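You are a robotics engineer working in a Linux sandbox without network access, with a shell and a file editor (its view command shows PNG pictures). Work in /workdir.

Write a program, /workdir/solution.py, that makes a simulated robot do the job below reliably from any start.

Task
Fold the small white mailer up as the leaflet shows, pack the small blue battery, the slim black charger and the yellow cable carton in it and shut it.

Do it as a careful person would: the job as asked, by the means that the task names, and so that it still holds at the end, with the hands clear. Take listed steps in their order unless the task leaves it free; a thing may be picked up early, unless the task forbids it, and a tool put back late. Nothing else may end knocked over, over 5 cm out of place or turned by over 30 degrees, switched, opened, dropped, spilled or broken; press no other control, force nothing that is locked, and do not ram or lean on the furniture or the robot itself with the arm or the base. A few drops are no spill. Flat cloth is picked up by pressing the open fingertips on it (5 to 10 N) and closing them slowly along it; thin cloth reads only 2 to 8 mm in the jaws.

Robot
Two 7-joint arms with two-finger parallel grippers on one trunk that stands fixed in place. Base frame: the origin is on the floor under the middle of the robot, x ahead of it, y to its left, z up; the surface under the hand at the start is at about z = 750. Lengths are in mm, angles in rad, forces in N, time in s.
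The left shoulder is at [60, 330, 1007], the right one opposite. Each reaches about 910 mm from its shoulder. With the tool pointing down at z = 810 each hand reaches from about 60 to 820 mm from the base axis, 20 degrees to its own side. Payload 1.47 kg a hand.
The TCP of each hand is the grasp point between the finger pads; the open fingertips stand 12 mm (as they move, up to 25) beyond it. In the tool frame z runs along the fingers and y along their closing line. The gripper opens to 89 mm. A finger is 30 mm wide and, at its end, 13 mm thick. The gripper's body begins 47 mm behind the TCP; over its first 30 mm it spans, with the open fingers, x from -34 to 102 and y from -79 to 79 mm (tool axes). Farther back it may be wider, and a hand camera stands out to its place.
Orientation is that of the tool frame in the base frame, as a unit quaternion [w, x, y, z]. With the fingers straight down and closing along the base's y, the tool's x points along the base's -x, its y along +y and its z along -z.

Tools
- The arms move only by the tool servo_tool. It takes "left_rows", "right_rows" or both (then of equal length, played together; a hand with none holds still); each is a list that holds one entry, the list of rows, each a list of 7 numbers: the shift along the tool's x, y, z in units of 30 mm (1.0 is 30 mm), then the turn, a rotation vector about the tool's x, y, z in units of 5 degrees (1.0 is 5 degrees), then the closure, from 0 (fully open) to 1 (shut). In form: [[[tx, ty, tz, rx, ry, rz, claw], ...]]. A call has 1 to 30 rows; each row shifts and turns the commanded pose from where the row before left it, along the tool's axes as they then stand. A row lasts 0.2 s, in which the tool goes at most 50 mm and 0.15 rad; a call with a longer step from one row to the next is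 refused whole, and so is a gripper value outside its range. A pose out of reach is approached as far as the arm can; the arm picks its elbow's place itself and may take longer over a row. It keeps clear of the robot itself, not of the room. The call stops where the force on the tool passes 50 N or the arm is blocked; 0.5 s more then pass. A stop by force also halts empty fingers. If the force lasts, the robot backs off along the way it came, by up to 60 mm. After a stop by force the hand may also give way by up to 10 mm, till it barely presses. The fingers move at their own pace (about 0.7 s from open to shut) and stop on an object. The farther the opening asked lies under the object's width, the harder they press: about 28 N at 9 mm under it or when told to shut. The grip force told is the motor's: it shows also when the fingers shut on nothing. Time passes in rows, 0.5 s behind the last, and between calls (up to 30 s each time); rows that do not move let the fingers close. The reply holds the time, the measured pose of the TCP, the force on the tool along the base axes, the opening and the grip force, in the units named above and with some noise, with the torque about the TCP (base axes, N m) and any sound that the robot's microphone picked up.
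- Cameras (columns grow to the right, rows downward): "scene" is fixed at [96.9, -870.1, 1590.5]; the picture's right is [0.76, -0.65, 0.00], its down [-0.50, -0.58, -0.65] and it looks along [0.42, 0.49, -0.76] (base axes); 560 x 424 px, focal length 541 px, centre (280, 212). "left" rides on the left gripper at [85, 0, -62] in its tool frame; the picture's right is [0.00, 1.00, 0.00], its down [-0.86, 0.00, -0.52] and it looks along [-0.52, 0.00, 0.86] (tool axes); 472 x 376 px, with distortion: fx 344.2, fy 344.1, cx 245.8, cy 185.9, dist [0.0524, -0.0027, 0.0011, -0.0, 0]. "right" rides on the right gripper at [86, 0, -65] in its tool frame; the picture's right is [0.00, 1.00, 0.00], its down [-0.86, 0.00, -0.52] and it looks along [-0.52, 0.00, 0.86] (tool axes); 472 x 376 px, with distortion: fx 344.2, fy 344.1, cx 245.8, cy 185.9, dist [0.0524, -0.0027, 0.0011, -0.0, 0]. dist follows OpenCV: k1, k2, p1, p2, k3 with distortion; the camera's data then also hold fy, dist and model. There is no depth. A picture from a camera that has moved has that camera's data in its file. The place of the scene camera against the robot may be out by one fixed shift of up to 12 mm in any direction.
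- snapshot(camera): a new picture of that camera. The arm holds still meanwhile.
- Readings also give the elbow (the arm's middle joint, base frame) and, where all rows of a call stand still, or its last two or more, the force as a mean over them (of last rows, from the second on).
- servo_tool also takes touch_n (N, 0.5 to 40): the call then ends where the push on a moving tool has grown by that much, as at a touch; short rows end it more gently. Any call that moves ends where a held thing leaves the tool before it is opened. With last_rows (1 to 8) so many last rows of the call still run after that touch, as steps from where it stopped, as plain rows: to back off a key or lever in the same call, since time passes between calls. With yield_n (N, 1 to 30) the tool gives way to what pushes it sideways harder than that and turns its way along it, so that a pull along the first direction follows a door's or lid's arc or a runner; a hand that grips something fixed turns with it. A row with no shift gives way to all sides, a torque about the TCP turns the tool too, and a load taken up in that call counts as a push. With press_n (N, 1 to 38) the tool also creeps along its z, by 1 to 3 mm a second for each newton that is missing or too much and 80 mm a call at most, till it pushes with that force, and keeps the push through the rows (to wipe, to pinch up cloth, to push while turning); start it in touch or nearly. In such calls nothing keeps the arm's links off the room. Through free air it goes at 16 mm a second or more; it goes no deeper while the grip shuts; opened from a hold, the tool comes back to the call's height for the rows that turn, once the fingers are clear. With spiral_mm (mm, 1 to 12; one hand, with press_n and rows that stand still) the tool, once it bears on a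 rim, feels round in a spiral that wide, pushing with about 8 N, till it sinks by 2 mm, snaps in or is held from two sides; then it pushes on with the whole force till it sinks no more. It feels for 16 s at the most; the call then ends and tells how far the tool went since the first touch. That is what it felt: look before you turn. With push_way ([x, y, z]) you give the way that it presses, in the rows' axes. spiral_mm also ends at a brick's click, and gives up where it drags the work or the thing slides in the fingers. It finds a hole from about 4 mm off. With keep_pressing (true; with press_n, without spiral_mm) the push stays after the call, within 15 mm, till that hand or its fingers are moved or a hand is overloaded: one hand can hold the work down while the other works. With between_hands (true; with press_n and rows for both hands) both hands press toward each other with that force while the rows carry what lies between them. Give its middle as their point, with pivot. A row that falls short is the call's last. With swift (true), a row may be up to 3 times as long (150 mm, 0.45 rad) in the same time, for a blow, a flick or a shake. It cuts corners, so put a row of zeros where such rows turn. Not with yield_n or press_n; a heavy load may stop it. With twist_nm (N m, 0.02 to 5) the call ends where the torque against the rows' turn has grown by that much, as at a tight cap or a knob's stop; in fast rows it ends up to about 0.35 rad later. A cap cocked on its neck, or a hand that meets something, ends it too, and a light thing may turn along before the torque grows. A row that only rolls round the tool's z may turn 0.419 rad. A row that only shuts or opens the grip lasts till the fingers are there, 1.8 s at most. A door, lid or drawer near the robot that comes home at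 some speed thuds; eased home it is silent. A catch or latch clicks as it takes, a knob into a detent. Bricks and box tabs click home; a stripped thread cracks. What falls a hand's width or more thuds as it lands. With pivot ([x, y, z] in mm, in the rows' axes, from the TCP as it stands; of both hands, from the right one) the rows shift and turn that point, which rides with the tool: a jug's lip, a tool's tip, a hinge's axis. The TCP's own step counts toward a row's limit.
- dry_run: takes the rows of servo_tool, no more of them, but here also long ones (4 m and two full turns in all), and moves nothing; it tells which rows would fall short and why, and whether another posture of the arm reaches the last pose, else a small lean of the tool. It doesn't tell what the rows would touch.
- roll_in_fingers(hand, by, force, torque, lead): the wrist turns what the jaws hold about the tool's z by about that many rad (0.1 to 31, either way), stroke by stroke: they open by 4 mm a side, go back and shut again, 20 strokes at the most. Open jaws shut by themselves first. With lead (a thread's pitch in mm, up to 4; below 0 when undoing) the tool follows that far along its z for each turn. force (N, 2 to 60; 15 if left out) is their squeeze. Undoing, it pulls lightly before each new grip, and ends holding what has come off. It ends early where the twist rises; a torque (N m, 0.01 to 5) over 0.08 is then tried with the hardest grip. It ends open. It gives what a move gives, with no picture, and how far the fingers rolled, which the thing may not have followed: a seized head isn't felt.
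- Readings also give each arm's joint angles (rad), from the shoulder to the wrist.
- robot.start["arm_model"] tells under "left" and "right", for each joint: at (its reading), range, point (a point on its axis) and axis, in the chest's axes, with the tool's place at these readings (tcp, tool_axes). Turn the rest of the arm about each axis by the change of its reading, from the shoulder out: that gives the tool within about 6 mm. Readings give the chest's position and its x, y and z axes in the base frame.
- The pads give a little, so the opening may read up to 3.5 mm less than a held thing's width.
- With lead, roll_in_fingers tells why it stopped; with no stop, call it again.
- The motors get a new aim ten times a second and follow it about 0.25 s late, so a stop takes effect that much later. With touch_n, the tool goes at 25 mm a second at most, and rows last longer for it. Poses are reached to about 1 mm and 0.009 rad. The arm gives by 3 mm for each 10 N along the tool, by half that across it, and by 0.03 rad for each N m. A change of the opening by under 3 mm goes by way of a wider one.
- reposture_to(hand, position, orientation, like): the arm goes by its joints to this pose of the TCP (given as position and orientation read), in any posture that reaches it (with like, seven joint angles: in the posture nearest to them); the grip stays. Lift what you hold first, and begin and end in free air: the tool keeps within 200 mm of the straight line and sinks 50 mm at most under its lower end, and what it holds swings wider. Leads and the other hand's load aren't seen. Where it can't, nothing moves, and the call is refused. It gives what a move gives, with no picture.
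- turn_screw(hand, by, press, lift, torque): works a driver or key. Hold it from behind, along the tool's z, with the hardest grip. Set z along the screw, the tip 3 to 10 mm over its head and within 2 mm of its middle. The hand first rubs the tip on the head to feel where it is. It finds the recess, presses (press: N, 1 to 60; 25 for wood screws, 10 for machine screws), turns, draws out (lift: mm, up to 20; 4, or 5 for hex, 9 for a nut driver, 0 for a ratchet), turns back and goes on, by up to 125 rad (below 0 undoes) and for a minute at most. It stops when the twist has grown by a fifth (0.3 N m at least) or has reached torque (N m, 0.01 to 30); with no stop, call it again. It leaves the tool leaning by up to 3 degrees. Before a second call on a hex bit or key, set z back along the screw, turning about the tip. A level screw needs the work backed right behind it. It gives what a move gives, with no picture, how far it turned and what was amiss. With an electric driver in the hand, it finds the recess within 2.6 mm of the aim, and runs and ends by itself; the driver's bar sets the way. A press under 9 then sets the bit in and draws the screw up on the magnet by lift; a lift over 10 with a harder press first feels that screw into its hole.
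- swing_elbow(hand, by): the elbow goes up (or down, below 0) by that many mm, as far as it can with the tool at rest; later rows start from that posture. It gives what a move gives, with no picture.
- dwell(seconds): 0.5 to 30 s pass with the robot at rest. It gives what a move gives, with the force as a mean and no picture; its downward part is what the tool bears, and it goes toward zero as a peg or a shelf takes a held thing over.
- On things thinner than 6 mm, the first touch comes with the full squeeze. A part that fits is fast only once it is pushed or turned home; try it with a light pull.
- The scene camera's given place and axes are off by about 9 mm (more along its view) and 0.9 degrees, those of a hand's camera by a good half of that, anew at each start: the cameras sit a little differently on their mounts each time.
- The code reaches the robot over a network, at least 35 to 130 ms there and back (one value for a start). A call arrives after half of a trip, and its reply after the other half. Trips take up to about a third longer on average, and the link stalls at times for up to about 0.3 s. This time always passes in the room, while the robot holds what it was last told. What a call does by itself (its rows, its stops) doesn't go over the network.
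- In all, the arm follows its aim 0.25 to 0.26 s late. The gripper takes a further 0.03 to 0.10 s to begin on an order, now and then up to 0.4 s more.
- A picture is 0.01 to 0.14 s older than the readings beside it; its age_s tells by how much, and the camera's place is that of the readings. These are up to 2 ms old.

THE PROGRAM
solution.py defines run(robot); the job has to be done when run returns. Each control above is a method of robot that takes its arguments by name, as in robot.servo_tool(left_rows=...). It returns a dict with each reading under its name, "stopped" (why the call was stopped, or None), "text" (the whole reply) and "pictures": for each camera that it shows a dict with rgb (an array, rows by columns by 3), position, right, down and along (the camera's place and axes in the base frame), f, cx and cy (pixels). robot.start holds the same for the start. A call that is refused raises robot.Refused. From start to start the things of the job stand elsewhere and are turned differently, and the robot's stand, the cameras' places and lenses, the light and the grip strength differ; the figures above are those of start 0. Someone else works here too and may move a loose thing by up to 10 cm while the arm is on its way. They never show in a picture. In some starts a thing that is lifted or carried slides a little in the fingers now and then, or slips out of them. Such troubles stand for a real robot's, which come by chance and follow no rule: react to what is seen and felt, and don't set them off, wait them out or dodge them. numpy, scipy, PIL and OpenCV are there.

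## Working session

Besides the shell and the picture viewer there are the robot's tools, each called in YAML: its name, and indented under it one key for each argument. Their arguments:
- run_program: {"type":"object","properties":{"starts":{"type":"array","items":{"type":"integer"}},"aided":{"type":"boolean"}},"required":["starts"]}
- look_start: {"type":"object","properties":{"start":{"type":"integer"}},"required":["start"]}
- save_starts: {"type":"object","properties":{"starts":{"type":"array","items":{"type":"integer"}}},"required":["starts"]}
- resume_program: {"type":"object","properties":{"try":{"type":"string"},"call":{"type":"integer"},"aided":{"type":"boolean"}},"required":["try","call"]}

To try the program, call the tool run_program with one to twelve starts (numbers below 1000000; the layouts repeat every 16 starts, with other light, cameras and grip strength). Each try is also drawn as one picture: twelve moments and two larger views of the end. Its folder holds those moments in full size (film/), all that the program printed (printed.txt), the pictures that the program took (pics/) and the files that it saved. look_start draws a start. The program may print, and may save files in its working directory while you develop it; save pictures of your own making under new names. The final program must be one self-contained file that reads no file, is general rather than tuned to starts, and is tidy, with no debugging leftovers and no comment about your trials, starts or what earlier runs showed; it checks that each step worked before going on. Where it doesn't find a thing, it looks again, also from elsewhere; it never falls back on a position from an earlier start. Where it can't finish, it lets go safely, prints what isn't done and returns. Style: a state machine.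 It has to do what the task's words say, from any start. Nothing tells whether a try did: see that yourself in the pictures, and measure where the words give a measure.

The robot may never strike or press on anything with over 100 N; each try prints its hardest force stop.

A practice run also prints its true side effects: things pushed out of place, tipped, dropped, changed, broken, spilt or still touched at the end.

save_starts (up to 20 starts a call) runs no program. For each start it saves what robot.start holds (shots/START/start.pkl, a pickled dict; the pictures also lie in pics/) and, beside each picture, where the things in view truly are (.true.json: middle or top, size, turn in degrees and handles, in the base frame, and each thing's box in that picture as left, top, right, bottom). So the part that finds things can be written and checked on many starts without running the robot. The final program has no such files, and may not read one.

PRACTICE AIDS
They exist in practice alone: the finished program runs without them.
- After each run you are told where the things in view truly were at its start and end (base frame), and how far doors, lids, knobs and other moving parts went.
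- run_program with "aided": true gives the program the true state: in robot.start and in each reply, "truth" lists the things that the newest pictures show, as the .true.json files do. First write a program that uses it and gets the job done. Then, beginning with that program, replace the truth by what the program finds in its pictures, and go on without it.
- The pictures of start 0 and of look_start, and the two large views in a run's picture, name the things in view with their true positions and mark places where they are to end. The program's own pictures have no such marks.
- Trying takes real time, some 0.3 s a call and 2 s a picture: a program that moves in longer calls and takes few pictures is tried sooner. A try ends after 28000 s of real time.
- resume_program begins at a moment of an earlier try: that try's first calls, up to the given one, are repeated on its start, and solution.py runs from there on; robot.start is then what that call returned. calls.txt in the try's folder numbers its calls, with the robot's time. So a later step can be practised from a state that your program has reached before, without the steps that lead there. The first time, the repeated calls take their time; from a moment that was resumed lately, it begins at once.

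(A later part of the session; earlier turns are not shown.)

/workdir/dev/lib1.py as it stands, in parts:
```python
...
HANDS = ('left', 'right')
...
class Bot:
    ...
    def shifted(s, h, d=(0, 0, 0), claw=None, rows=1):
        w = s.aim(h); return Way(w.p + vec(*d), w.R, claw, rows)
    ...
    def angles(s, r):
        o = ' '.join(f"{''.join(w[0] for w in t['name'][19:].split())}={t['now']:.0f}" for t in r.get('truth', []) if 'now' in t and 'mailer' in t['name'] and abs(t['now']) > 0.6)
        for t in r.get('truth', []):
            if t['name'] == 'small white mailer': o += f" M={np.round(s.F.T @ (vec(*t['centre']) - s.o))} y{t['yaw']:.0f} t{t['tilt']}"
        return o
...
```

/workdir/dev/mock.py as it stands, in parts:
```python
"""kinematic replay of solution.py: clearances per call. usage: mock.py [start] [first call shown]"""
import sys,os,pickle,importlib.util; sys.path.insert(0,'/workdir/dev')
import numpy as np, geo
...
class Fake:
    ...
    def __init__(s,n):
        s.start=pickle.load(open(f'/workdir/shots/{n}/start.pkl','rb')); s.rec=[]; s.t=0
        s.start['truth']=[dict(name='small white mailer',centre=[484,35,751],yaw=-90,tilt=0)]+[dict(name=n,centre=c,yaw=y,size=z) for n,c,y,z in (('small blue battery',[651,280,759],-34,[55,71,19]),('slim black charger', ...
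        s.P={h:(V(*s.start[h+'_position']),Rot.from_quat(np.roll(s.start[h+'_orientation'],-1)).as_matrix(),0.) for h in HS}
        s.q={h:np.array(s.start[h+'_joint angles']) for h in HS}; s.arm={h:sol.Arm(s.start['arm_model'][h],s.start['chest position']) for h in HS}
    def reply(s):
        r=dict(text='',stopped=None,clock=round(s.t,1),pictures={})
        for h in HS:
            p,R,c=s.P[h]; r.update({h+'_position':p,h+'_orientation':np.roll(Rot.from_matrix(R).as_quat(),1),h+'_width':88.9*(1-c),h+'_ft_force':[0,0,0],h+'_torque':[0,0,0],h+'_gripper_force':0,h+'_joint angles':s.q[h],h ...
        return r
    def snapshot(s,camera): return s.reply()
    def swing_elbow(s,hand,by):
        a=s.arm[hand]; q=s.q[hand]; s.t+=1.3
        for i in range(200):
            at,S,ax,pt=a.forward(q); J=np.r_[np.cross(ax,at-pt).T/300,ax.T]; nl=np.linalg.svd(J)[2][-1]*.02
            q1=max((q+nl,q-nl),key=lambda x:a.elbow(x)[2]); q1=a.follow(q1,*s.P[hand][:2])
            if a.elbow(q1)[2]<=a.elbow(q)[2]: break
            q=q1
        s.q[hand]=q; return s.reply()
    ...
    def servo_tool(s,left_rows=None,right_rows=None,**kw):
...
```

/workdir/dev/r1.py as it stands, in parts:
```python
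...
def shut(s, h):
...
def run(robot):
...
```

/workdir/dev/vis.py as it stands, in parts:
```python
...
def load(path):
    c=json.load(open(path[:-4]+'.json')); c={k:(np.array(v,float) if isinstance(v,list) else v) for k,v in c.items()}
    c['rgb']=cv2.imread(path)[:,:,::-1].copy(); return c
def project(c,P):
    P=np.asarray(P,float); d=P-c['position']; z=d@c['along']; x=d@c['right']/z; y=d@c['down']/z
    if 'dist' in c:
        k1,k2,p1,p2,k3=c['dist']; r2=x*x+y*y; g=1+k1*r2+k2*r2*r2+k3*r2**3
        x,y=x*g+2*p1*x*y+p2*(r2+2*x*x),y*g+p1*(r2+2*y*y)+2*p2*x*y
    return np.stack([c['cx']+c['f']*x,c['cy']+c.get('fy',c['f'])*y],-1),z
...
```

View /workdir/pics/a.png

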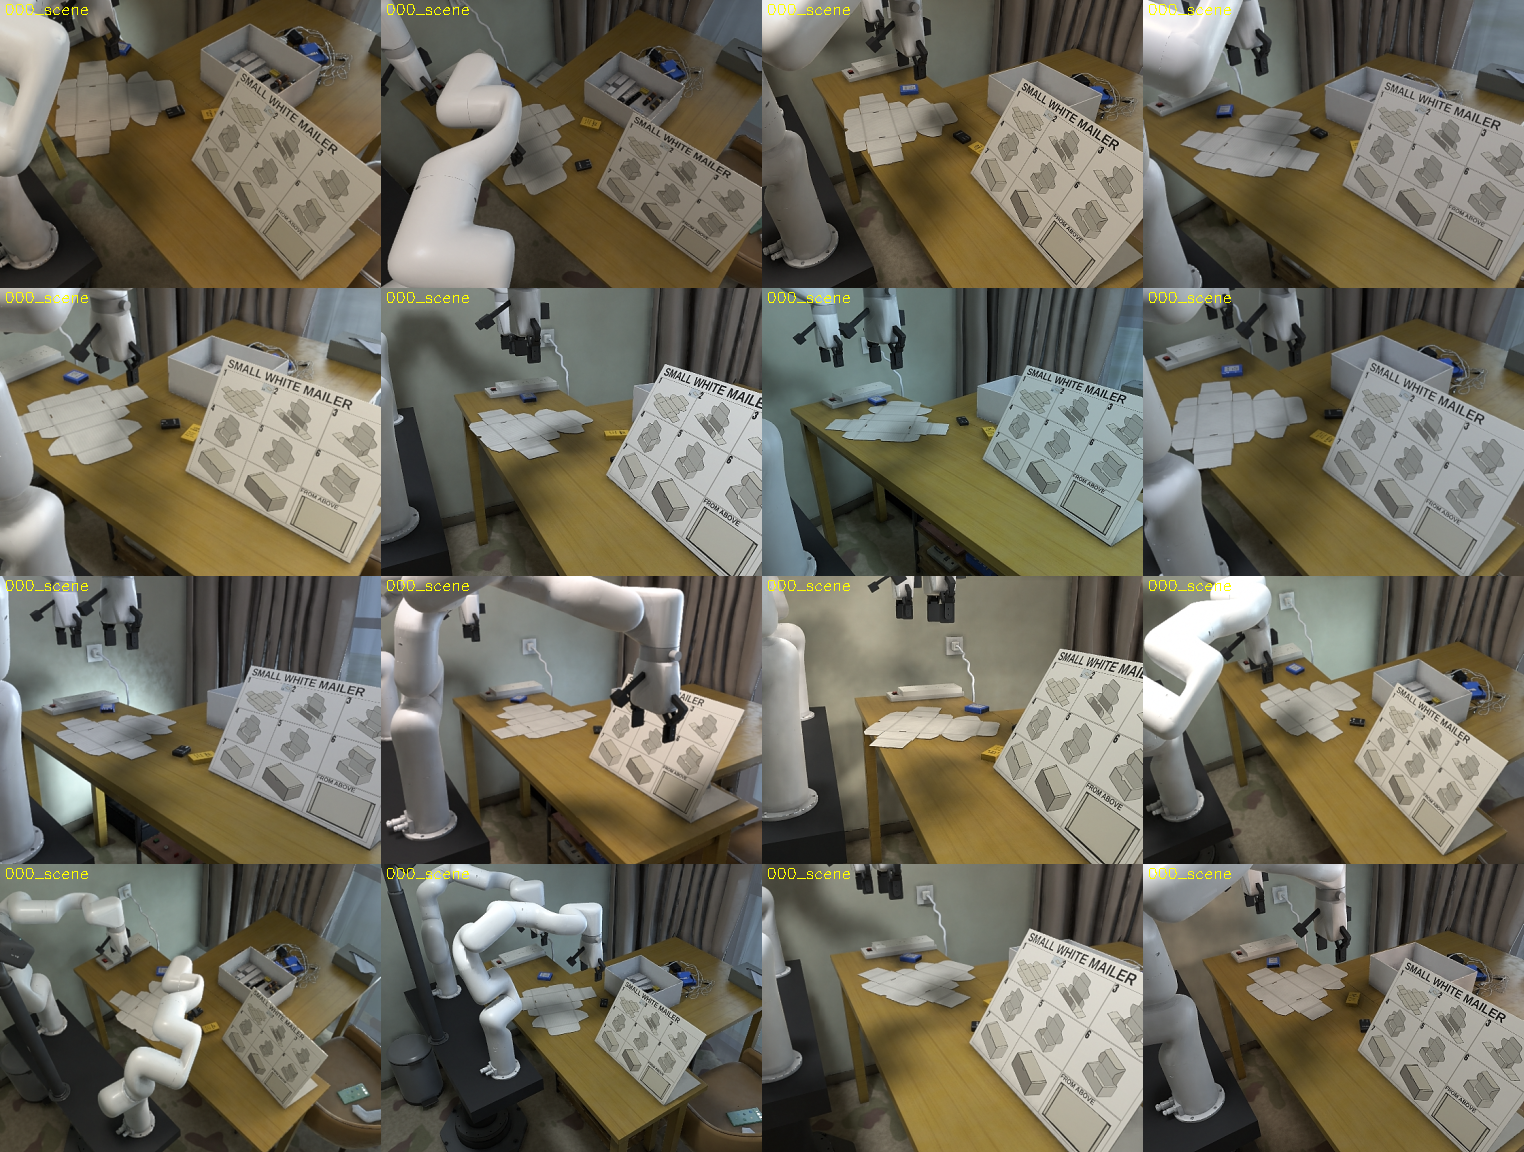

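```bash
cd /workdir
cat > /tmp/c.py <<'EOF'
import sys,glob,json; sys.path.insert(0,'/workdir/dev')
from vis import *
for i in range(16):
    T={}
    for f in glob.glob(f'/workdir/shots/{i}/pics/*.true.json'):
        t=json.load(open(f)); t=t if isinstance(t,list) else t['things']
        T.update({x['name']:x for x in t})
    sw=T.get('red switch of the socket block',{}).get('centre')
    out=[]
    for cam in('left','right'):
        c=load(f'/workdir/shots/{i}/pics/000_{cam}.png'); rgb=c['rgb'].astype(float)
        r=rgb[...,2]/(rgb[...,1]+1); tab=np.median(rgb[(r<.55)&(rgb[...,1]>35)],0); m=(r>.7)&(rgb[...,1]>80); card=np.median(rgb[m],0) if m.sum()>100 else tab*0
        s=f'{cam[0]} T{tab.astype(int)} C{card.astype(int)} fing{np.median(rgb[330:370,40:80],(0,1)).astype(int)}'
        for n,k in(('small blue battery','b'),('slim black charger','c'),('yellow cable carton','y')):
            p=np.array(T[n]['centre'],float); a=np.radians(T[n]['yaw']); w=T[n]['size'][0]/2-4
            P=[p+[sg*w*np.cos(a)-l*np.sin(a),sg*w*np.sin(a)+l*np.cos(a),8] for sg in(-1,1,-.7,.7) for l in(-15,0,15)]
            q,z=project(c,P)
            if (q>5).all() and (q[:,0]<465).all() and (q[:,1]<260).all(): s+=f' {k}{np.median(rgb[q[:,1].astype(int),q[:,0].astype(int)],0).astype(int)}'
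        out.append(s)
    print(i,sw,' | '.join(out).replace('  ',' ').replace('[ ','['))
EOF
python3 /tmp/c.py; grep -h -E "lifted|carried|let go" runs/028_start8/log.txt | cut -c1-200; cat shots/0/pics/000_left.json
```

```text
0 None l T[75 60 27] C[120 117 107] fing[17 17 14] | r T[103 81 39] C[138 133 125] fing[24 24 21] c[40 38 33]
1 None l T[113 94 46] C[147 151 146] fing[24 25 24] | r T[148 125 64] C[162 165 155] fing[33 35 32]
2 None l T[122 95 44] C[177 168 158] fing[25 24 20] b[63 85 146] | r T[102 81 38] C[156 151 139] fing[26 24 20] c[25 24 24] y[161 132 51]
3 None l T[99 83 42] C[144 149 149] fing[23 24 22] b[62 83 133] | r T[107 89 47] C[148 150 149] fing[21 22 21]
4 None l T[101 84 41] C[157 160 156] fing[23 23 21] | r T[105 81 41] C[154 145 135] fing[26 23 20]
5 None l T[105 86 43] C[156 156 154] fing[20 20 17] b[36 55 99] | r T[95 77 40] C[135 133 131] fing[21 20 18] c[68 60 48]
6 [530.0, 455.0, 778.0] l T[93 83 42] C[140 153 155] fing[23 26 25] | r T[114 95 47] C[137 138 131] fing[23 23 19]
7 None l T[117 95 49] C[184 183 184] fing[25 23 20] b[60 78 145] | r T[84 71 37] C[128 132 134] fing[22 23 21] c[25 27 27] y[143 121 49]
8 None l T[89 76 39] C[130 135 138] fing[19 20 18] b[71 89 133] | r T[104 88 47] C[139 145 152] fing[23 24 23] c[37 41 48] y[175 154 67]
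9 None l T[118 97 48] C[167 168 160] fing[25 27 25] | r T[119 97 50] C[130 120 103] fing[43 42 40]
10 None l T[118 94 45] C[179 176 163] fing[27 27 22] | r T[124 88 41] C[178 152 134] fing[35 29 24] y[189 138 50]
11 None l T[103 87 42] C[142 147 141] fing[19 20 17] | r T[139 117 59] C[130 133 123] fing[28 29 26]
12 None l T[94 75 35] C[158 155 143] fing[21 22 20] | r T[107 89 45] C[165 163 149] fing[25 26 23] y[137 115 57]
13 None l T[103 89 44] C[143 152 150] fing[20 22 20] b[50 82 161] | r T[108 89 43] C[147 147 135] fing[30 32 32] c[20 21 18] y[89 73 26]
14 None l T[133 104 50] C[188 180 167] fing[28 26 22] b[75 90 139] | r T[113 94 47] C[142 143 140] fing[25 24 22] c[37 39 43]
15 None l T[101 75 34] C[155 143 129] fing[22 21 18] b[76 84 114] | r T[101 81 41] C[147 143 136] fing[21 20 17] c[49 51 55] y[107 88 35]
[35] let go t=52.0 l: (-50.9 88.5 83.5) F(0.0 0.3 0.2) w0.0 r: (48.7 -48.7 8.2) F(0.2 -0.1 1.1) w2.9 fw=89 rfe=-12 row=1 bw=19 M=[-2.  3.  3.] y-89 t1
[37] lifted t=55.9 l: (-229.7 -16.5 169.6) F(-0.2 -0.2 -0.4) w0.0 r: (34.4 41.3 80.6) F(0.5 0.1 -0.2) w2.9 fw=63 rfe=-12 row=1 lfe=-12 bw=19 low=1 M=[-17.  87.  53.] y-89 t27
[39] carried t=59.2 l: (-229.6 -16.6 169.6) F(-0.4 0.8 -0.2) w0.0 r: (49.4 -49.2 7.9) F(0.4 -0.1 0.8) w2.9 fw=89 rfe=-12 row=1 bw=19 lfe=-12 low=1 M=[-1.  2.  3.] y-90 t1
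{"position": [366.4, 100.3, 1054.3], "right": [0.002, 1.0, -0.0003], "down": [0.856, -0.0015, 0.5169], "along": [0.5169, -0.0013, -0.856], "f": 344.2, "cx": 245.8, "cy": 185.9, "fy": 344.1, "dist": [0.0524, -0.0027, 0.0011, -0.0, 0], "model": "radial", "age_s": 0.098}
```

```bash
cd /workdir; cat > dev/a_base.py <<'EOF'
"""Folds the small white mailer, packs the battery, the charger and the cable carton, and shuts it.

Lengths are in mm, angles in degrees, forces in N.  Most moves are written in the mailer's frame:
its origin lies on the table under the middle of the floor, x runs towards the right wall and
y towards the lid.  Azimuths count from x.  Moves are written for the right hand and mirrored
for the left.  Card springs back, so each crease is folded further than it is to stay.
"""
import itertools
import math
import re
from collections import namedtuple

import cv2
import numpy as np
from scipy.spatial.transform import Rotation
import time #D
_log = open('log.txt', 'w') #D
def log(*a): print(*a, file=_log, flush=True) #D

X, Y, Z = np.eye(3)
LEFT, RIGHT = HANDS = ('left', 'right')
SIDE = {LEFT: -1, RIGHT: 1}
OTHER = {LEFT: RIGHT, RIGHT: LEFT}
SHOULDER = {LEFT: np.array([60., 330., 1007.]), RIGHT: np.array([60., -330., 1007.])}
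TABLE = 750.
FULL_OPENING = 88.9
TIP = (15., 8.3)                      # half sizes of the shut fingertips
ELBOW_OUT = {LEFT: 405, RIGHT: 470}   # the room's wall may be near on the left


class Trouble(Exception):
    """A step did not work."""


# ---------------------------------------------------------------- geometry

def vec(*values):
    return np.array(values, float)


def norm(v):
    return float(np.linalg.norm(v))


def sind(angle):
    return math.sin(math.radians(angle))


def cosd(angle):
    return math.cos(math.radians(angle))


def wrap(angle):
    return (angle + 180) % 360 - 180


def heading(v):
    return math.degrees(math.atan2(v[1], v[0]))


def flat(azimuth):
    return vec(cosd(azimuth), sind(azimuth), 0)


def expm(rotvec):
    return cv2.Rodrigues(np.asarray(rotvec, float))[0]


def logm(R):
    return Rotation.from_matrix(R).as_rotvec()


def rot(axis, angle):
    return expm(axis / norm(axis) * math.radians(angle))


def ramp(x, low, high):
    """0 at `low`, 1 at `high`, level beyond."""
    return np.clip((x - low) / (high - low), 0, 1)


class Frame(namedtuple('Frame', 'x y yaw')):
    """A place on the table."""

    @property
    def origin(self):
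        return vec(self.x, self.y, TABLE)

    @property
    def axes(self):
        return rot(Z, self.yaw)

    def world(self, points):
        return points @ self.axes.T + self.origin

    def local(self, points):
        return (points - self.origin) @ self.axes


BASE = Frame(0., 0., 0.)


# ---------------------------------------------------------------- hand poses

Way = namedtuple('Way', 'p R claw rows')   # a pose to pass, the closure and the least number of rows


def claw_for(width):
    return 1 - width / FULL_OPENING


def tip_length(claw):
    """How far the fingertips stand beyond the TCP."""
    return float(np.interp(claw, np.linspace(0, 1, 9), [12.1, 16.4, 19.6, 22.0, 23.8, 24.9, 25.4, 25.2, 24.4]))


def grip(camera, lean_to=0., lean=0.):
    """Fingers down with the camera towards one azimuth, then the hand leant towards another."""
    x = flat(camera)
    return rot(flat(lean_to + 90), lean) @ np.column_stack([x, np.cross(-Z, x), -Z])


def lean_and_camera(R):
    """The reverse of `grip`: the lean as a rotation vector, and the camera's azimuth."""
    axis = np.cross(-Z, R[:, 2])
    lean = axis / norm(axis) * math.atan2(norm(axis), -R[2, 2]) if norm(axis) > 1e-9 else np.zeros(3)
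    return lean, heading(expm(-lean) @ R[:, 0])


def tip_at(point, R, width=0., rows=1):
    claw = claw_for(width)
    return Way(vec(*point) - R[:, 2] * tip_length(claw), R, claw, rows)


def corner(point, R, towards, rows=1):
    """Shut fingers with that edge of their tip which lies `towards` a direction at `point`."""
    return tip_at(vec(*point) - R[:, 0] * math.copysign(TIP[0], R[:, 0] @ towards), R, rows=rows)


def moved(way, *shift):
    return way._replace(p=way.p + vec(*shift))


def mirrored(way, side):
    if side > 0:
        return way
    mirror = np.diag([-1., 1, 1])
    return way._replace(p=mirror @ way.p, R=mirror @ way.R @ np.diag([1., -1, 1]))


# ---------------------------------------------------------------- motion

class Arm:
    """Foresees an arm's joint angles: it follows the tool with the least joint motion."""

    def __init__(self, model, chest):
        self.model = {key: np.array(value, float) for key, value in model.items()}
        self.chest = vec(*chest)

    def forward(self, q):
        """The tool's position and axes, the joints' points, and the Jacobian."""
        model, R, shift, axes, points = self.model, np.eye(3), self.chest, [], []
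        for axis, point, turn in zip(model['axis'], model['point'], q - model['at']):
            axes.append(R @ axis)
            points.append(R @ point + shift)
            step = expm(axis * turn)
            shift, R = shift + R @ (point - step @ point), R @ step
        p, axes, points = R @ model['tcp'] + shift, np.array(axes), np.array(points)
        return p, R @ model['tool_axes'].T, points, np.r_[np.cross(axes, p - points).T / 300, axes.T]

    def follow(self, q, p, R):
        for _ in range(2):
            at, turned, _, J = self.forward(q)
            q = q + J.T @ np.linalg.solve(J @ J.T + 1e-4 * np.eye(6), np.r_[(p - at) / 300, logm(R @ turned.T)])
        return q

    def raised(self, q):
        """The same tool pose with the elbow at the top of its circle."""
        p, R = self.forward(q)[:2]
        for _ in range(25):
            _, _, points, J = self.forward(q)
            free = np.linalg.svd(J)[2][-1]
            rise = np.cross(J[3:, :3].T, points[3] - points[:3])[:, 2] @ free[:3]
            if abs(rise) < 1.5:
                break
            q = self.follow(q + free * np.clip(rise / 100, -0.15, 0.15), p, R)
        return q

    def elbow(self, q):
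        return self.forward(q)[2][3]

    def slack(self, q):
        """How far the elbow lies under the top of its circle."""
        points = self.forward(q)[2]
        axis = (points[5] - points[0]) / norm(points[5] - points[0])
        out = points[3] - points[0]
        out -= axis * (out @ axis)
        return norm(out) * math.sqrt(1 - axis[2] ** 2) - out[2]


class Hands:
    """Moves both hands through poses given in `frame`, and tells their readings in it."""

    def __init__(self, robot):
        self.robot = robot
        self.reading = robot.start
        self.frame = BASE
        self.heard = ''
        self.arm = {h: Arm(robot.start['arm_model'][h], robot.start['chest position']) for h in HANDS}
        self.claw = {h: float(np.clip(claw_for(self.width(h)), 0, 1)) for h in HANDS}
        self.command = {h: self.measured(h) for h in HANDS}
        self.calls = 0; self.card = {}; self.mock = type(robot).__name__ == 'Fake'; globals()['BOT'] = self; self.truth = {} #D
        self.note(robot.start) #D
        for h in HANDS: #D
            if robot.start[h + '_gripper_force'] > 10: self.claw[h] = 1. #D
            if norm(self.force(h)) > 4: self.command[h] = (self.command[h][0] - self.give(h) @ self.force(h), self.command[h][1]) #D

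    def note(self, r): #D
        for t in r.get('truth', []): self.truth[t['name']] = t #D
    def say(self, tag, hs=HANDS, **card): #D
        self.card.update(card) #D
        if self.mock and self.robot.rec: self.robot.rec[-1]['tag'] = tag #D
        L = self.reading; f = lambda a: '(' + ' '.join('%.0f' % x for x in a) + ')' #D
        o = ' '.join(f"{''.join(w[0] for w in t['name'][19:].split())}={t['now']:.0f}" for t in sorted(L.get('truth', []), key=lambda t: t['name']) if 'now' in t and 'mailer' in t['name'] and abs(t['now']) > 2) #D
        for t in L.get('truth', []): #D
            if t['name'] == 'small white mailer': o += f" M{f(self.frame.local(vec(*t['centre'])))} y{wrap(t['yaw'] - self.frame.yaw):.0f} t{t['tilt']}" #D
        log(f'[{self.calls}] {tag} t={L["clock"]:.0f}', *[f'{h[0]}{f(self.tip(h))}F{f(self.force(h))}' + (f'w{self.width(h):.1f}' if self.width(h) > 0.5 else '') for h in hs], o) #D
    def measured(self, hand):
        return vec(*self.reading[hand + '_position']), \
            Rotation.from_quat(np.roll(self.reading[hand + '_orientation'], -1)).as_matrix()

    def joints(self, hand):
        return vec(*self.reading[hand + '_joint angles'])

    def width(self, hand):
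        return self.reading[hand + '_width']

    def tip(self, hand):
        p, R = self.measured(hand)
        return self.frame.local(p + R[:, 2] * tip_length(claw_for(self.width(hand))))

    def force(self, hand):
        return vec(*self.reading.get(hand + '_mean force', self.reading[hand + '_ft_force'])) @ self.frame.axes

    def give(self, hand):
        """The arm's compliance in mm/N, which depends on how far it reaches out."""
        out = (self.command[hand][0] - SHOULDER[hand])[:2]
        k = 450 / norm(out)
        stiffness = [[1.72, 0, -0.95 * k ** 0.6], [0, 1.17 * k ** 0.9, 0], [-0.95 * k ** 0.6, 0, 2.11 * k]]
        axes = rot(Z, heading(out) - self.frame.yaw)
        return axes @ np.linalg.inv(stiffness) @ axes.T

    def aim(self, hand, shift=(0, 0, 0), rows=1):
        """The pose that the hand was last told, shifted."""
        p, R = self.command[hand]
        return Way(self.frame.local(p) + vec(*shift), self.frame.axes.T @ R, self.claw[hand], rows)

    def unloaded(self, hand, shift=(0, 0, 0), rows=1):
        """The pose in which the hand stands where it does, but bears no load."""
        return self.aim(hand, self.give(hand) @ self.force(hand) + vec(*shift), rows)

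    def bearing(self, hand, force):
        """The pose in which the hand would bear `force`."""
        shift = 0.9 * self.give(hand) @ (self.force(hand) - force)
        shift *= not self.mock #D
        return self.aim(hand, shift, max(2, math.ceil(norm(shift) / 3.5)))

    def interpolate(self, hand, ways, step, turn):
        """One pose a row.  The hand rolls the long way round where the wrist's limit bars the short one."""
        (p, R), q, arm, poses = self.command[hand], self.joints(hand), self.arm[hand], []
        lean, camera = lean_and_camera(R)
        for way in ways:
            goal = self.frame.world(way.p)
            goal_lean, goal_camera = lean_and_camera(self.frame.axes @ way.R)
            short = wrap(goal_camera - camera)
            for roll in (short, short - math.copysign(360, short)):
                def turned(t):
                    return expm(lean + t * (goal_lean - lean)) @ grip(camera + t * roll)
                angle = 8 * max(norm(logm(turned(t).T @ turned(t + 1 / 8))) for t in (0, 3 / 8, 7 / 8))
                rows = max(way.rows, math.ceil(norm(goal - p) / step - 1e-6), math.ceil(angle / turn))
                part = [(p + t * (goal - p), turned(t), way.claw) for t in np.arange(1, rows + 1) / rows]
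                reached = q
                for pose in part:
                    reached = arm.follow(reached, *pose[:2])
                if abs(short) < 25 or abs(arm.raised(reached)[6]) < math.pi:
                    break
            poses += part
            p, lean, camera, q = goal, goal_lean, camera + roll, reached
        return poses

    def elbow_stays_in(self, hand, poses):
        """How many of the poses the arm passes before its elbow would swing out."""
        q, arm, outwards = self.joints(hand), self.arm[hand], -SIDE[hand]
        limit = max(ELBOW_OUT[hand], outwards * arm.elbow(q)[1] + 1)
        for count, (p, R, _) in enumerate(poses):
            q = arm.follow(q, p, R)
            if outwards * arm.elbow(q)[1] > limit and arm.slack(q) > 2:
                return count
        return len(poses)

    def play(self, poses, **options):
        """One call of the servo."""
        rows = {}
        for hand, path in poses.items():
            (p, R), steps = self.command[hand], []
            for next_p, next_R, claw in path:
                step = (*(next_p - p) @ R / 30, *np.degrees(logm(R.T @ next_R)) / 5, claw)
                steps.append([round(float(value), 5) for value in step])
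                p, R = next_p, next_R
            rows[hand + '_rows'] = [steps]
        self.reading = self.robot.servo_tool(**rows, **options)
        self.heard += ' '.join(re.findall(r'heard:.*', self.reading['text']))
        self.calls += 1; self.note(self.reading) #D
        odd = [l for l in self.reading['text'].split('\n') if l.split(':')[0].replace('left_','').replace('right_','') not in ('clock','position','orientation','ft_force','torque','width','gripper_force','joint angles','elbow','chest position','chest axes','mean force','still pressing with') and 'stops so far' not in l and 'allow a turn' not in l and 'as much as was asked' not in l and l] #D
        if odd and 'touch_n' not in options: log('   ODD', self.calls, [o.replace('approached as far as the arm can', '')[:150] for o in odd], [np.round(self.joints(h), 1).tolist() for h in HANDS] if 'reach' in str(odd) else '') #D
        if self.reading['left_elbow'][1] > 425: log('   ELBOW', np.round(self.reading['left_elbow'])) #D
        stopped = self.reading['stopped'] or ('out of reach' in self.reading['text'] and 'out of reach')
        for hand in HANDS if stopped else poses:
            p, R = self.measured(hand)
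            if hand in poses:
                aim, turn, self.claw[hand] = poses[hand][-1]
            if stopped:
                self.command[hand] = p, R
                continue
            if norm(self.reading[hand + '_ft_force']) < 2.5:   # in free air the reading shows how the aim has drifted
                aim = aim + min(0.7, 0.1 + norm(aim - self.command[hand][0]) / 150) * (p - aim)
                turn = expm(0.5 * logm(R @ turn.T)) @ turn
            self.command[hand] = aim, turn
        return stopped

    def go(self, ways, step=40., turn=0.13, **options):
        """Plays the hands' ways together.  Returns whether a touch that was asked for ended them."""
        todo = {hand: self.interpolate(hand, path, step, turn) for hand, path in ways.items() if path}
        remaining = max(map(len, todo.values()))
        todo = {hand: poses + poses[-1:] * (remaining - len(poses)) for hand, poses in todo.items()}
        while remaining:
            count = min(remaining, 30)
            for hand, poses in todo.items():
                if self.elbow_stays_in(hand, poses[:count]) < count:
                    if self.arm[hand].slack(self.joints(hand)) > 1:
                        self.reading = self.robot.swing_elbow(hand=hand, by=200)
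                        self.calls += 1; log('   swing', hand, np.round(self.reading[hand + '_elbow'])) #D
                    count = min(count, max(2, self.elbow_stays_in(hand, poses[:count])))
            before = dict(self.command)
            stopped = self.play({hand: poses[:count] for hand, poses in todo.items()}, **options)
            if stopped and 'held thing' in stopped:
                # Card that glides along a finger is reported as lost; the steps' own checks tell a real loss.
                row = re.search(r'row (\d+)', self.reading['text'])
                count = min(count, max(1, int(row.group(1)) - 1)) if row else count
                for hand in set(HANDS) - set(todo):
                    todo[hand] = [(*before[hand], self.claw[hand])] * remaining
                self.heard += ' lost'
            elif stopped:
                if 'touch_n' in options and 'reach' not in stopped:
                    return True
                raise Trouble(f'the arm stopped ({stopped})')
            todo = {hand: poses[count:] for hand, poses in todo.items()}
            remaining -= count
        return False

    def move(self, hand, *ways, **options):
        return self.go({hand: list(ways)}, **options)

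    def travel(self, ways):
        self.go(ways, step=48., turn=0.14)

    def press(self, hand, force):
        """Builds up a downward push in two steps."""
        for share in (0.75, 1.):
            self.move(hand, self.bearing(hand, share * force * Z))

EOF
cat > dev/b_eyes.py <<'EOF'

# ---------------------------------------------------------------- the mailer and the things

CARD = 2.8
CREASE = 51.6      # of the front and the back wall, from the middle of the floor
WALL = 62.7
LID = 99.6
RIM = 66.          # height of the folded side walls
SIDE_WALL = 84.8   # their middle

Panel = namedtuple('Panel', 'parent hinge axis outline')


def mailer_panels():
    """The panels as they lie in the flat blank, parents first."""
    def symmetric(half):
        return half + [(-x, y) for x, y in reversed(half)]

    panels = {
        'floor': Panel(None, (0, 0), X, symmetric([(88.2, -CREASE), (88.2, CREASE)])),
        'front': Panel('floor', (0, -CREASE), -X,
                       symmetric([(84.7, -CREASE), (84.7, -114.4), (10.5, -114.4), (7.4, -107), (0.5, -104)])),
        'back': Panel('floor', (0, CREASE), X, symmetric([(84.7, CREASE), (84.7, 114.4)])),
        'lid': Panel('back', (0, 114.4), X, symmetric([(77.3, 114.4), (77.3, 214)])),
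        'flap': Panel('lid', (0, 214), X, symmetric([(72, 214), (72, 250), (69, 260), (62, 266.5), (52, 269)]))}
    ear = [(84.7, 54.3), (130, 54.3), (132.5, 57), (132.5, 95.5), (107.5, 110.3), (84.7, 111.3)]
    wing = [(77.3, 116.5), (88, 118), (100, 124), (112, 134), (122, 146), (130.5, 159), (130.5, 186.5), (77.3, 205)]
    for hand, side in SIDE.items():
        for name, parent, outline in (
                ('outer', 'floor', [(88.2, -52), (151.3, -52), (151.3, 52), (88.2, 52)]),
                ('top', hand + ' outer', [(151.3, -48.5), (158.1, -48.5), (158.1, 48.5), (151.3, 48.5)]),
                ('inner', hand + ' top', [(158.1, -48.2), (217.7, -45.3), (217.7, 45.3), (158.1, 48.2)]),
                ('front ear', 'front', [(x, -y) for x, y in ear]),
                ('back ear', 'back', ear),
                ('wing', 'lid', wing)):
            panels[f'{hand} {name}'] = Panel(parent, (side * outline[0][0], 0), -side * Y,
                                             [(side * x, y) for x, y in outline])
    return panels


PANELS = mailer_panels()


def folded(angles):
    """Each panel's outline and normal with the creases at these angles."""
    placed, faces = {None: (np.eye(3), np.zeros(3))}, {}
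    for name, panel in PANELS.items():
        R, shift = placed[panel.parent]
        turn, hinge = rot(panel.axis, angles.get(name, 0.)), vec(*panel.hinge, CARD / 2)
        R, shift = placed[name] = R @ turn, R @ (hinge - turn @ hinge) + shift
        faces[name] = np.array([vec(*point, CARD / 2) for point in panel.outline]) @ R.T + shift, R[:, 2]
    return faces


Thing = namedtuple('Thing', 'name colour width length height')
BATTERY = Thing('small blue battery', 'blue', 55., 71., 19.)
CHARGER = Thing('slim black charger', 'black', 36., 56., 16.)
CARTON = Thing('yellow cable carton', 'yellow', 40., 75., 16.)


# ---------------------------------------------------------------- sight

class View:
    """A hand camera's picture.  `mount` corrects the camera's given place: a shift and a turn in its own axes."""

    def __init__(self, hand, picture, mount):
        self.hand, self.picture, self.mount = hand, picture, mount
        self.axes = np.array([picture['right'], picture['down'], picture['along']], float).T
        self.rgb = cv2.GaussianBlur(np.asarray(picture['rgb'], np.float32), (0, 0), 0.7) + 2
        red, green, blue = cv2.split(self.rgb)
        self.pale = blue / green                       # about 1 for card, 0.5 for the table
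        wood = (self.pale < 0.62) & (green > 30)
        self.level = float(np.median(green[wood])) if wood.sum() > 2000 else 0.6 * float(np.median(green))
        lit = ramp(green / self.level, 0.45, 0.65)
        self.card = ramp(self.pale, 0.66, 0.78) * ramp(self.pale, 1.35, 1.2) * lit
        self.table = ramp(self.pale, 0.72, 0.6) * ramp(green / self.level, 0.3, 0.45) * ramp(red / green, 0.95, 1.05)

    @property
    def eye(self):
        return vec(*self.picture['position']) + self.axes @ self.mount[:3]

    def project(self, points):
        picture = self.picture
        seen = (points - self.eye) @ (self.axes @ expm(self.mount[3:] / 400))
        depth = np.maximum(seen[..., 2], 1.)
        x, y = np.clip(seen[..., 0] / depth, -3, 3), np.clip(seen[..., 1] / depth, -3, 3)
        k1, k2, p1, p2, k3 = picture.get('dist', (0, 0, 0, 0, 0))
        r2 = x * x + y * y
        near = np.minimum(r2, 1.)
        gain = 1 + near * (k1 + near * (k2 + near * k3))
        x, y = x * gain + 2 * p1 * x * y + p2 * (r2 + 2 * x * x), y * gain + p1 * (r2 + 2 * y * y) + 2 * p2 * x * y
        return np.stack([picture['cx'] + picture['f'] * x, picture['cy'] + picture.get('fy', picture['f']) * y], -1)

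    @staticmethod
    def sample(image, pixels):
        """The image at a two-dimensional array of pixels; 0 outside of it."""
        return cv2.remap(np.asarray(image, np.float32), pixels.astype(np.float32), None, cv2.INTER_LINEAR)

    def plan(self, image, middle, cells, cell, height=0.):
        """The image laid on the table: a square map whose rows run along the base's x."""
        steps = np.arange(-cells, cells + 1) * cell
        x, y = np.meshgrid(middle[0] + steps, middle[1] + steps, indexing='ij')
        return self.sample(image, self.project(np.stack([x, y, np.full_like(x, TABLE + height)], -1)))

    def on_table(self, points):
        """The places on the table that the points hide."""
        eye = self.eye
        return eye + (points - eye) * (eye[2] - TABLE) / np.maximum(eye[2] - points[..., 2:], 20)

    def mask(self, outlines):
        mask = np.zeros(self.pale.shape, np.uint8)
        for outline in outlines:
            cv2.fillPoly(mask, [np.round(8 * self.project(outline)).astype(np.int32)], 1, shift=3)
        return mask

    def colour(self, name):
        """How much each pixel looks like one of the things."""
        red, green, blue = cv2.split(self.rgb)
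        if name == 'blue':
            return ramp(blue / red, 1.25, 1.5) * ramp(blue / self.level, 0.3, 0.5)
        if name == 'black':
            return ramp(self.pale, 0.62, 0.75) * ramp(self.pale, 1.5, 1.3) * ramp(green / self.level, 0.85, 0.6)
        wood = (self.table > 0.5).astype(np.float32)
        around = (cv2.blur(green * wood, (91, 91)) + 0.02 * self.level) / (cv2.blur(wood, (91, 91)) + 0.02)
        return ramp(self.pale, 0.66, 0.56) * ramp(green / around, 1.1, 1.3)


def search(views, images, outlines, middle, span, yaws, cell, ring):
    """Lays a thing's silhouette on the table at all places and yaws, and returns the best score and place.

    `images(view)` gives the evidence for lying inside the silhouette and in a ring around it.
    """
    reach = max(np.abs(outline[:, :2]).max() for outline in outlines)
    half, cells = int((1.5 * reach + 40 + ring) / cell), int(span / cell)
    maps = [[view.plan(image, middle, half + cells, cell) for image in images(view)] for view in views]
    disc = cv2.getStructuringElement(cv2.MORPH_ELLIPSE, (2 * round(ring / cell) + 1,) * 2)
    best = (-math.inf, None)
    for yaw in yaws:
        frame, scores = Frame(*middle[:2], yaw), 0.
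        for view, (within, around) in zip(views, maps):
            inside = np.zeros((2 * half + 1,) * 2, np.uint8)
            for outline in outlines:
                points = (view.on_table(frame.world(outline)) - frame.origin)[:, 1::-1] / cell + half
                cv2.fillPoly(inside, [np.round(8 * points).astype(np.int32)], 1, shift=3)
            for image, shape in ((within, inside), (around, cv2.dilate(inside, disc) - inside)):
                weights = shape.astype(np.float32) / max(1, int(shape.sum()))
                scores = scores + cv2.matchTemplate(image, weights, cv2.TM_CCORR) / (2 * len(views))
        index = np.unravel_index(scores.argmax(), scores.shape)
        if scores[index] > best[0]:
            best = float(scores[index]), Frame(*(vec(*middle[:2]) + (vec(*index) - cells) * cell), yaw)
    return best


class Eyes:
    """Finds the mailer and the things with the hand cameras, which it first calibrates on the flat blank."""

    SHAKY = {'front': 6., 'back': 10., 'lid': 8.}   # creases whose angle is fitted too, and how far it may be off

    def __init__(self, robot):
        self.robot = robot
        self.mount = {hand: np.zeros(6) for hand in HANDS}

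    def view(self, hand, reply=None):
        reply = reply or self.robot.snapshot(camera=hand)
        BOT.note(reply); BOT.calls += 'clock' not in reply #D
        return View(hand, reply['pictures'][hand], self.mount[hand])

    @staticmethod
    def rim(view, frame, faces, spacing=6.):
        """Points along the edges of the faces that the camera sees, and which way their edges run."""
        eye, points, along = frame.local(view.eye), [], []
        for name, (outline, normal) in faces.items():
            outline = outline + normal * math.copysign(CARD / 2, normal @ (eye - outline[0]))
            for start, end in zip(outline, np.roll(outline, -1, 0)):
                count = max(1, int(norm(end - start) / spacing + 1e-6))
                points.append(start + (np.arange(count)[:, None] + 0.5) / count * (end - start))
                along.append(np.tile((end - start) / norm(end - start), (count, 1)))
        return frame.world(np.vstack(points)), np.vstack(along) @ frame.axes.T

    def edges(self, view, frame, faces, reach):
        """Looks across the expected silhouette for the step from card to table.

        Returns which points of the rim found it, their outward normals and the step's pixels, and
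        how many points could have found it.
        """
        points, along = self.rim(view, frame, faces)
        pixels = view.project(points)
        tangent = view.project(points + along) - pixels
        tangent /= np.linalg.norm(tangent, axis=1, keepdims=True) + 1e-9
        normal = tangent[:, ::-1] * (1, -1)
        mask = view.mask(frame.world(outline + way * CARD / 2 * up) for outline, up in faces.values() for way in (-1, 1))
        across = vec(-5, -3.5, 3.5, 5)[:, None]
        covered = view.sample(mask, pixels[:, None] + normal[:, None] * across).reshape(-1, 2, 2).mean(2)
        normal *= np.where(covered[:, :1] > covered[:, 1:], 1, -1)
        size = vec(*mask.shape[::-1])
        chosen = np.flatnonzero((covered.max(1) > 0.9) & (covered.min(1) < 0.1) & (abs(pixels - size / 2) < size / 2 - 6).all(1))
        if not len(chosen):
            return chosen, normal[:0], pixels[:0], 0
        pixels, normal, tangent = pixels[chosen], normal[chosen], tangent[chosen]
        offsets = np.arange(-reach - 4, reach + 4.1, 0.5)
        line = pixels[:, None] + normal[:, None] * offsets[:, None]
        blue, card, table = (sum(view.sample(image, line + k * tangent[:, None]) for k in (-1, 0, 1)) / 3
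                             for image in (view.rgb[..., 2], view.card, view.table))
        step = (blue[:, 6:-10] - blue[:, 10:-6]) / (blue[:, 2:-14] + 1)
        step = step * (card[:, 2:-14] > 0.5) * (np.maximum(table[:, 14:-2], table[:, 16:]) > 0.5)
        peak = np.clip(step.argmax(1), 1, step.shape[1] - 2)
        before, at, after = (step[np.arange(len(peak)), peak + k] for k in (-1, 0, 1))
        found = (at > 0.15) & (at >= before) & (at >= after)
        offset = offsets[peak + 8] + 0.25 * (after - before) / np.maximum(2 * at - before - after, 1e-6)
        visible = (card + table)[:, [len(offsets) // 2 - 7, len(offsets) // 2 + 7]].min(1) > 0.5
        return chosen[found], normal[found], (pixels + normal * offset[:, None])[found], int((visible | found).sum())

    def fit(self, views, frame, angles, calibrate=False, reaches=(12, 7, 4, 3)):
        """Moves the model's silhouette onto the one seen.  Returns the place, the angles and the matching share."""
        shaky = [name for name in self.SHAKY if angles.get('front' if name == 'front' else 'back')]
        hands = sorted({view.hand for view in views}) if calibrate else []
        values = np.r_[frame, 0., [angles.get(name, 0.) for name in shaky], np.ravel([self.mount[h] for h in hands])]
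        prior = np.r_[values[:4 + len(shaky)], np.zeros(6 * len(hands))]
        spread = np.r_[15, 15, 6, 0.4, [self.SHAKY[name] for name in shaky], [3, 3, 5, 2.5, 2.5, 2.5] * len(hands)]

        def model(values):
            for hand, mount in zip(hands, values[4 + len(shaky):].reshape(-1, 6)):
                self.mount[hand][:] = mount
            bent = {**angles, **dict(zip(shaky, values[4:]))}
            return Frame(*values[:3]), folded(bent), bent

        def misses(values, seen):
            place, faces, _ = model(values)
            return np.concatenate([((view.project(self.rim(view, place, faces)[0][chosen]) - pixels) * normal).sum(1)
                                   for view, (chosen, normal, pixels, _) in zip(views, seen)]) + values[3]

        for reach in reaches:
            seen = [self.edges(view, *model(values)[:2], reach) for view in views]
            miss = misses(values, seen)
            if len(miss) < 15:
                return frame, angles, 0.
            slope = np.array([(misses(values + 0.1 * change, seen) - miss) / 0.1 for change in np.eye(len(values))]).T
            update = np.zeros(len(values))
            for scale in (reach, reach / 2, reach / 4, reach / 4):
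                weight = 0.5 / (1 + ((miss + slope @ update) / scale) ** 2)
                update = np.linalg.solve(slope.T @ (slope * weight[:, None]) + np.diag(spread ** -2.),
                                         (prior - values) / spread ** 2 - slope.T @ (weight * miss))
            values = values + update
        miss = misses(values, seen)
        self.last = dict(seen=seen, miss=miss, grow=values[3]) #D
        place, _, bent = model(values)
        return place, bent, (abs(miss) < 1.8).sum() / max(50, sum(count for *_, count in seen))

    def find_mailer(self, views, angles, near=None, calibrate=False):
        """The mailer's place and angles from a search around `near` or all over the table; None if it is not seen."""
        def images(view):
            return view.card - 2 * view.table, view.table - 0.2 * view.card

        outlines = [outline for outline, _ in folded(angles).values()]
        yaws = near.yaw + np.arange(-48, 49, 4) if near else np.arange(0, 360, 6)
        place = search(views, images, outlines, near or (500, 30), 150 if near else 340, yaws, 8., 24)[1]
        place = search(views, images, outlines, place, 30, place.yaw + np.arange(-6, 7, 2), 3., 15)[1]
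        place, angles, share = self.fit(views, place, angles, calibrate)
        self.share = share #D
        return (place, angles) if share > 0.6 else None

    @staticmethod
    def table_edge(views, y):
        """The x of the table's front edge: a step from floor to table that all views place alike."""
        total = 0.
        for view in views:
            table, top, known = (view.plan(image, (330, y), 100, 2.) for image in
                                 (view.table, np.maximum(view.table, view.card), np.ones_like(view.table)))
            total = total + (table[4:] * (1 - top[:-4]) * (known[:-4] > 0.99)).mean(1)
        total = np.convolve(total, np.ones(3), 'same')
        return 134. + 2 * total.argmax() if total.max() > 0.4 else None

    @staticmethod
    def find_thing(views, thing, near, span, packed=False):
        """The score and the place of a thing; its width lies along the place's yaw."""
        def images(view):
            colour = view.colour(thing.colour)
            ground = view.card if packed else view.table
            inside = np.maximum(colour, 0.5 * view.card) if thing is BATTERY and not packed else colour
            return inside - ground * (1 - inside), (1 - colour) * (0.5 + 0.5 * ground) - colour

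        top = np.array([(x * thing.width / 2, y * thing.length / 2, thing.height)
                        for x, y in ((-1, -1), (1, -1), (1, 1), (-1, 1))])
        low = top - thing.height * Z * (0.3 if thing is CARTON else 1)   # the carton's sides are as dark as the table
        outlines = [top] + [np.array([top[i - 1], top[i], low[i], low[i - 1]]) for i in range(4)]
        place = search(views, images, outlines, near, span, range(0, 180, 12), 3., 9)[1]
        return search(views, images, outlines, place, 12, place.yaw + np.arange(-9, 9.1, 1.5), 1., 7)

EOF
cat > dev/vt.py <<'EOF'
"""offline vision tests"""
import sys,os,glob,json,time,types; os.makedirs('/tmp/mock',exist_ok=True); os.chdir('/tmp/mock')
exec(open('/workdir/dev/a_base.py').read()+open('/workdir/dev/b_eyes.py').read())
def pic(f):
    c=json.load(open(f[:-4]+'.json')); c['rgb']=cv2.imread(f)[:,:,::-1].copy(); return c
def truth(i):
    T={}
    for f in glob.glob(f'/workdir/shots/{i%16}/pics/*.true.json'):
        t=json.load(open(f)); T.update({x['name']:x for x in (t if isinstance(t,list) else t['things'])})
    return T
def V(e,f):
    h='left' if 'left' in os.path.basename(f) else 'right'; return View(h,pic(f),e.mount[h])
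def overlay(v,place=None,angles={},seen=None,boxes=(),sc=1):
    im=cv2.resize(np.ascontiguousarray(v.picture['rgb'][:,:,::-1]),None,fx=sc,fy=sc,interpolation=cv2.INTER_CUBIC); P=lambda p:np.round(((v.project(p)+.5)*sc-.5)*8).astype('i4')
    if place:
        for o,n in folded(angles).values(): cv2.polylines(im,[P(place.world(o+n*1.4))],True,(0,0,255),1,shift=3)
    for t,pl in boxes:
        cv2.polylines(im,[P(pl.world(np.array([(x*t.width/2,y*t.length/2,t.height) for x,y in((-1,-1),(1,-1),(1,1),(-1,1))])))],True,(255,0,255),1,shift=3)
    if seen:
        for q in seen[2]: cv2.circle(im,tuple(np.round((q+.5)*sc-.5).astype(int)),1,(0,255,0),-1)
    return im
def show(ims,cols=3):
    ims=list(ims); ims+=[ims[0]*0]*(-len(ims)%cols); cv2.imwrite('/workdir/pics/a.png',np.vstack([np.hstack(ims[i:i+cols]) for i in range(0,len(ims),cols)]))
EOF
cat > /tmp/t1.py <<'EOF'
exec(open('/workdir/dev/vt.py').read())
for i in range(4):
    e=Eyes(None); fs=sorted(glob.glob(f'/workdir/runs/058_start{i}/pics/*_[lr]*.png')); vs=[V(e,f) for f in fs]; T=truth(i); t0=time.time()
    r=e.find_mailer(vs,{},calibrate=True); m=T['small white mailer']
    print(i,np.round(r[0],1),m['centre'][:2],m['yaw'],'share %.2f rms %.2f grow %.2f'%(e.share,np.std(e.last['miss'][abs(e.last['miss'])<2]),e.last['grow']),{h:np.round(x,1).tolist() for h,x in e.mount.items()},'%.1fs'%(time.time()-t0))
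    print('  edge',e.table_edge(vs,0),[np.round(np.subtract(e.fit([v],r[0],{})[0],r[0]),1).tolist() for v in vs])
    for t in (BATTERY,CHARGER,CARTON):
        t0=time.time(); s,p=e.find_thing(vs[2:4],t,(620,0),440); print('  ',t.name,round(s,2),np.round(p),T[t.name]['centre'][:2],T[t.name]['yaw']%180,'%.1fs'%(time.time()-t0))
    if i==3: e.fit(vs,r[0],{}); show([overlay(vs[k],r[0],{},e.last['seen'][k],sc=2) for k in (0,4)],2)
EOF
python3 /tmp/t1.py
```

```text
0 [432.4 -15.1 238.1] [433.0, -15.0] -122.0 share 0.95 rms 0.49 grow 0.20 {'left': [-2.1, 0.6, -11.4, -4.7, 0.4, -2.9], 'right': [3.6, -0.1, 2.0, -4.6, 1.0, -2.6]} 8.4s
  edge 280.0 [[0.4, 0.1, 0.1], [1.3, -0.4, -0.1], [-0.3, 0.0, 0.1], [-0.4, 0.3, -0.0], [-0.2, 0.1, -0.1], [-0.0, -0.1, -0.0]]
   small blue battery 0.59 [507. 145. 146.] [664.0, 162.0] 31.0 0.7s
   slim black charger 0.71 [ 604. -227.   70.] [604.0, -228.0] 71.0 0.6s
   yellow cable carton 0.41 [ 686. -320.   58.] [686.0, -320.0] 59.0 0.9s
1 [592.4 -21.6 159.1] [592.0, -20.0] 159.0 share 0.93 rms 0.45 grow 0.18 {'left': [-6.7, -3.4, 8.8, -4.5, -0.5, 0.3], 'right': [4.8, 2.3, 5.3, -0.7, 2.2, -1.3]} 6.7s
  edge 382.0 [[0.4, 0.1, 0.1], [0.3, -0.4, 0.0], [-0.0, -0.1, -0.0], [-0.0, 0.1, 0.0], [-0.3, 0.3, -0.1], [-0.3, -0.0, 0.0]]
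   small blue battery 0.58 [ 444. -147.   42.] [719.0, 205.0] 9.0 0.6s
   slim black charger 0.38 [ 637. -304.   51.] [636.0, -304.0] 56.0 0.5s
   yellow cable carton 0.34 [701. 200.   9.] [799.0, -206.0] 21.0 0.6s
2 [385.9  42.5 255.3] [385.0, 43.0] -105.0 share 0.90 rms 0.44 grow 0.16 {'left': [1.1, 0.9, 14.6, -4.3, -1.1, 2.0], 'right': [-1.9, -5.2, -6.6, -1.7, 2.4, -0.2]} 6.9s
  edge 280.0 [[0.5, -0.0, 0.1], [0.5, -0.1, -0.0], [-0.2, -0.2, 0.0], [-0.3, -0.1, -0.0], [0.1, -0.0, 0.0], [0.0, 0.1, 0.0]]
   small blue battery 0.76 [581. 197.  66.] [581.0, 199.0] 66.0 0.7s
   slim black charger 0.63 [ 584. -181.    8.] [581.0, -183.0] 5.0 0.5s
   yellow cable carton 0.45 [ 590. -277.    8.] [589.0, -277.0] 8.0 0.6s
3 [473.6 -55.9 291.2] [473.0, -58.0] -69.0 share 0.89 rms 0.49 grow 0.25 {'left': [0.9, 4.2, -9.7, -0.4, 1.2, -0.0], 'right': [4.8, -4.3, 7.0, -2.2, 2.4, 3.8]} 7.4s
  edge 284.0 [[0.1, -0.0, 0.0], [0.9, -0.2, -0.1], [0.1, -0.3, 0.0], [-0.6, 0.1, 0.0], [0.1, 1.0, -0.1], [-0.1, 0.2, 0.0]]
   small blue battery 0.72 [571. 198. 136.] [569.0, 198.0] 138.0 0.7s
   slim black charger 0.42 [ 676. -166.   -3.] [677.0, -167.0] 174.0 0.5s
   yellow cable carton 0.38 [ 682. -321.  136.] [684.0, -325.0] 138.0 0.7s
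```

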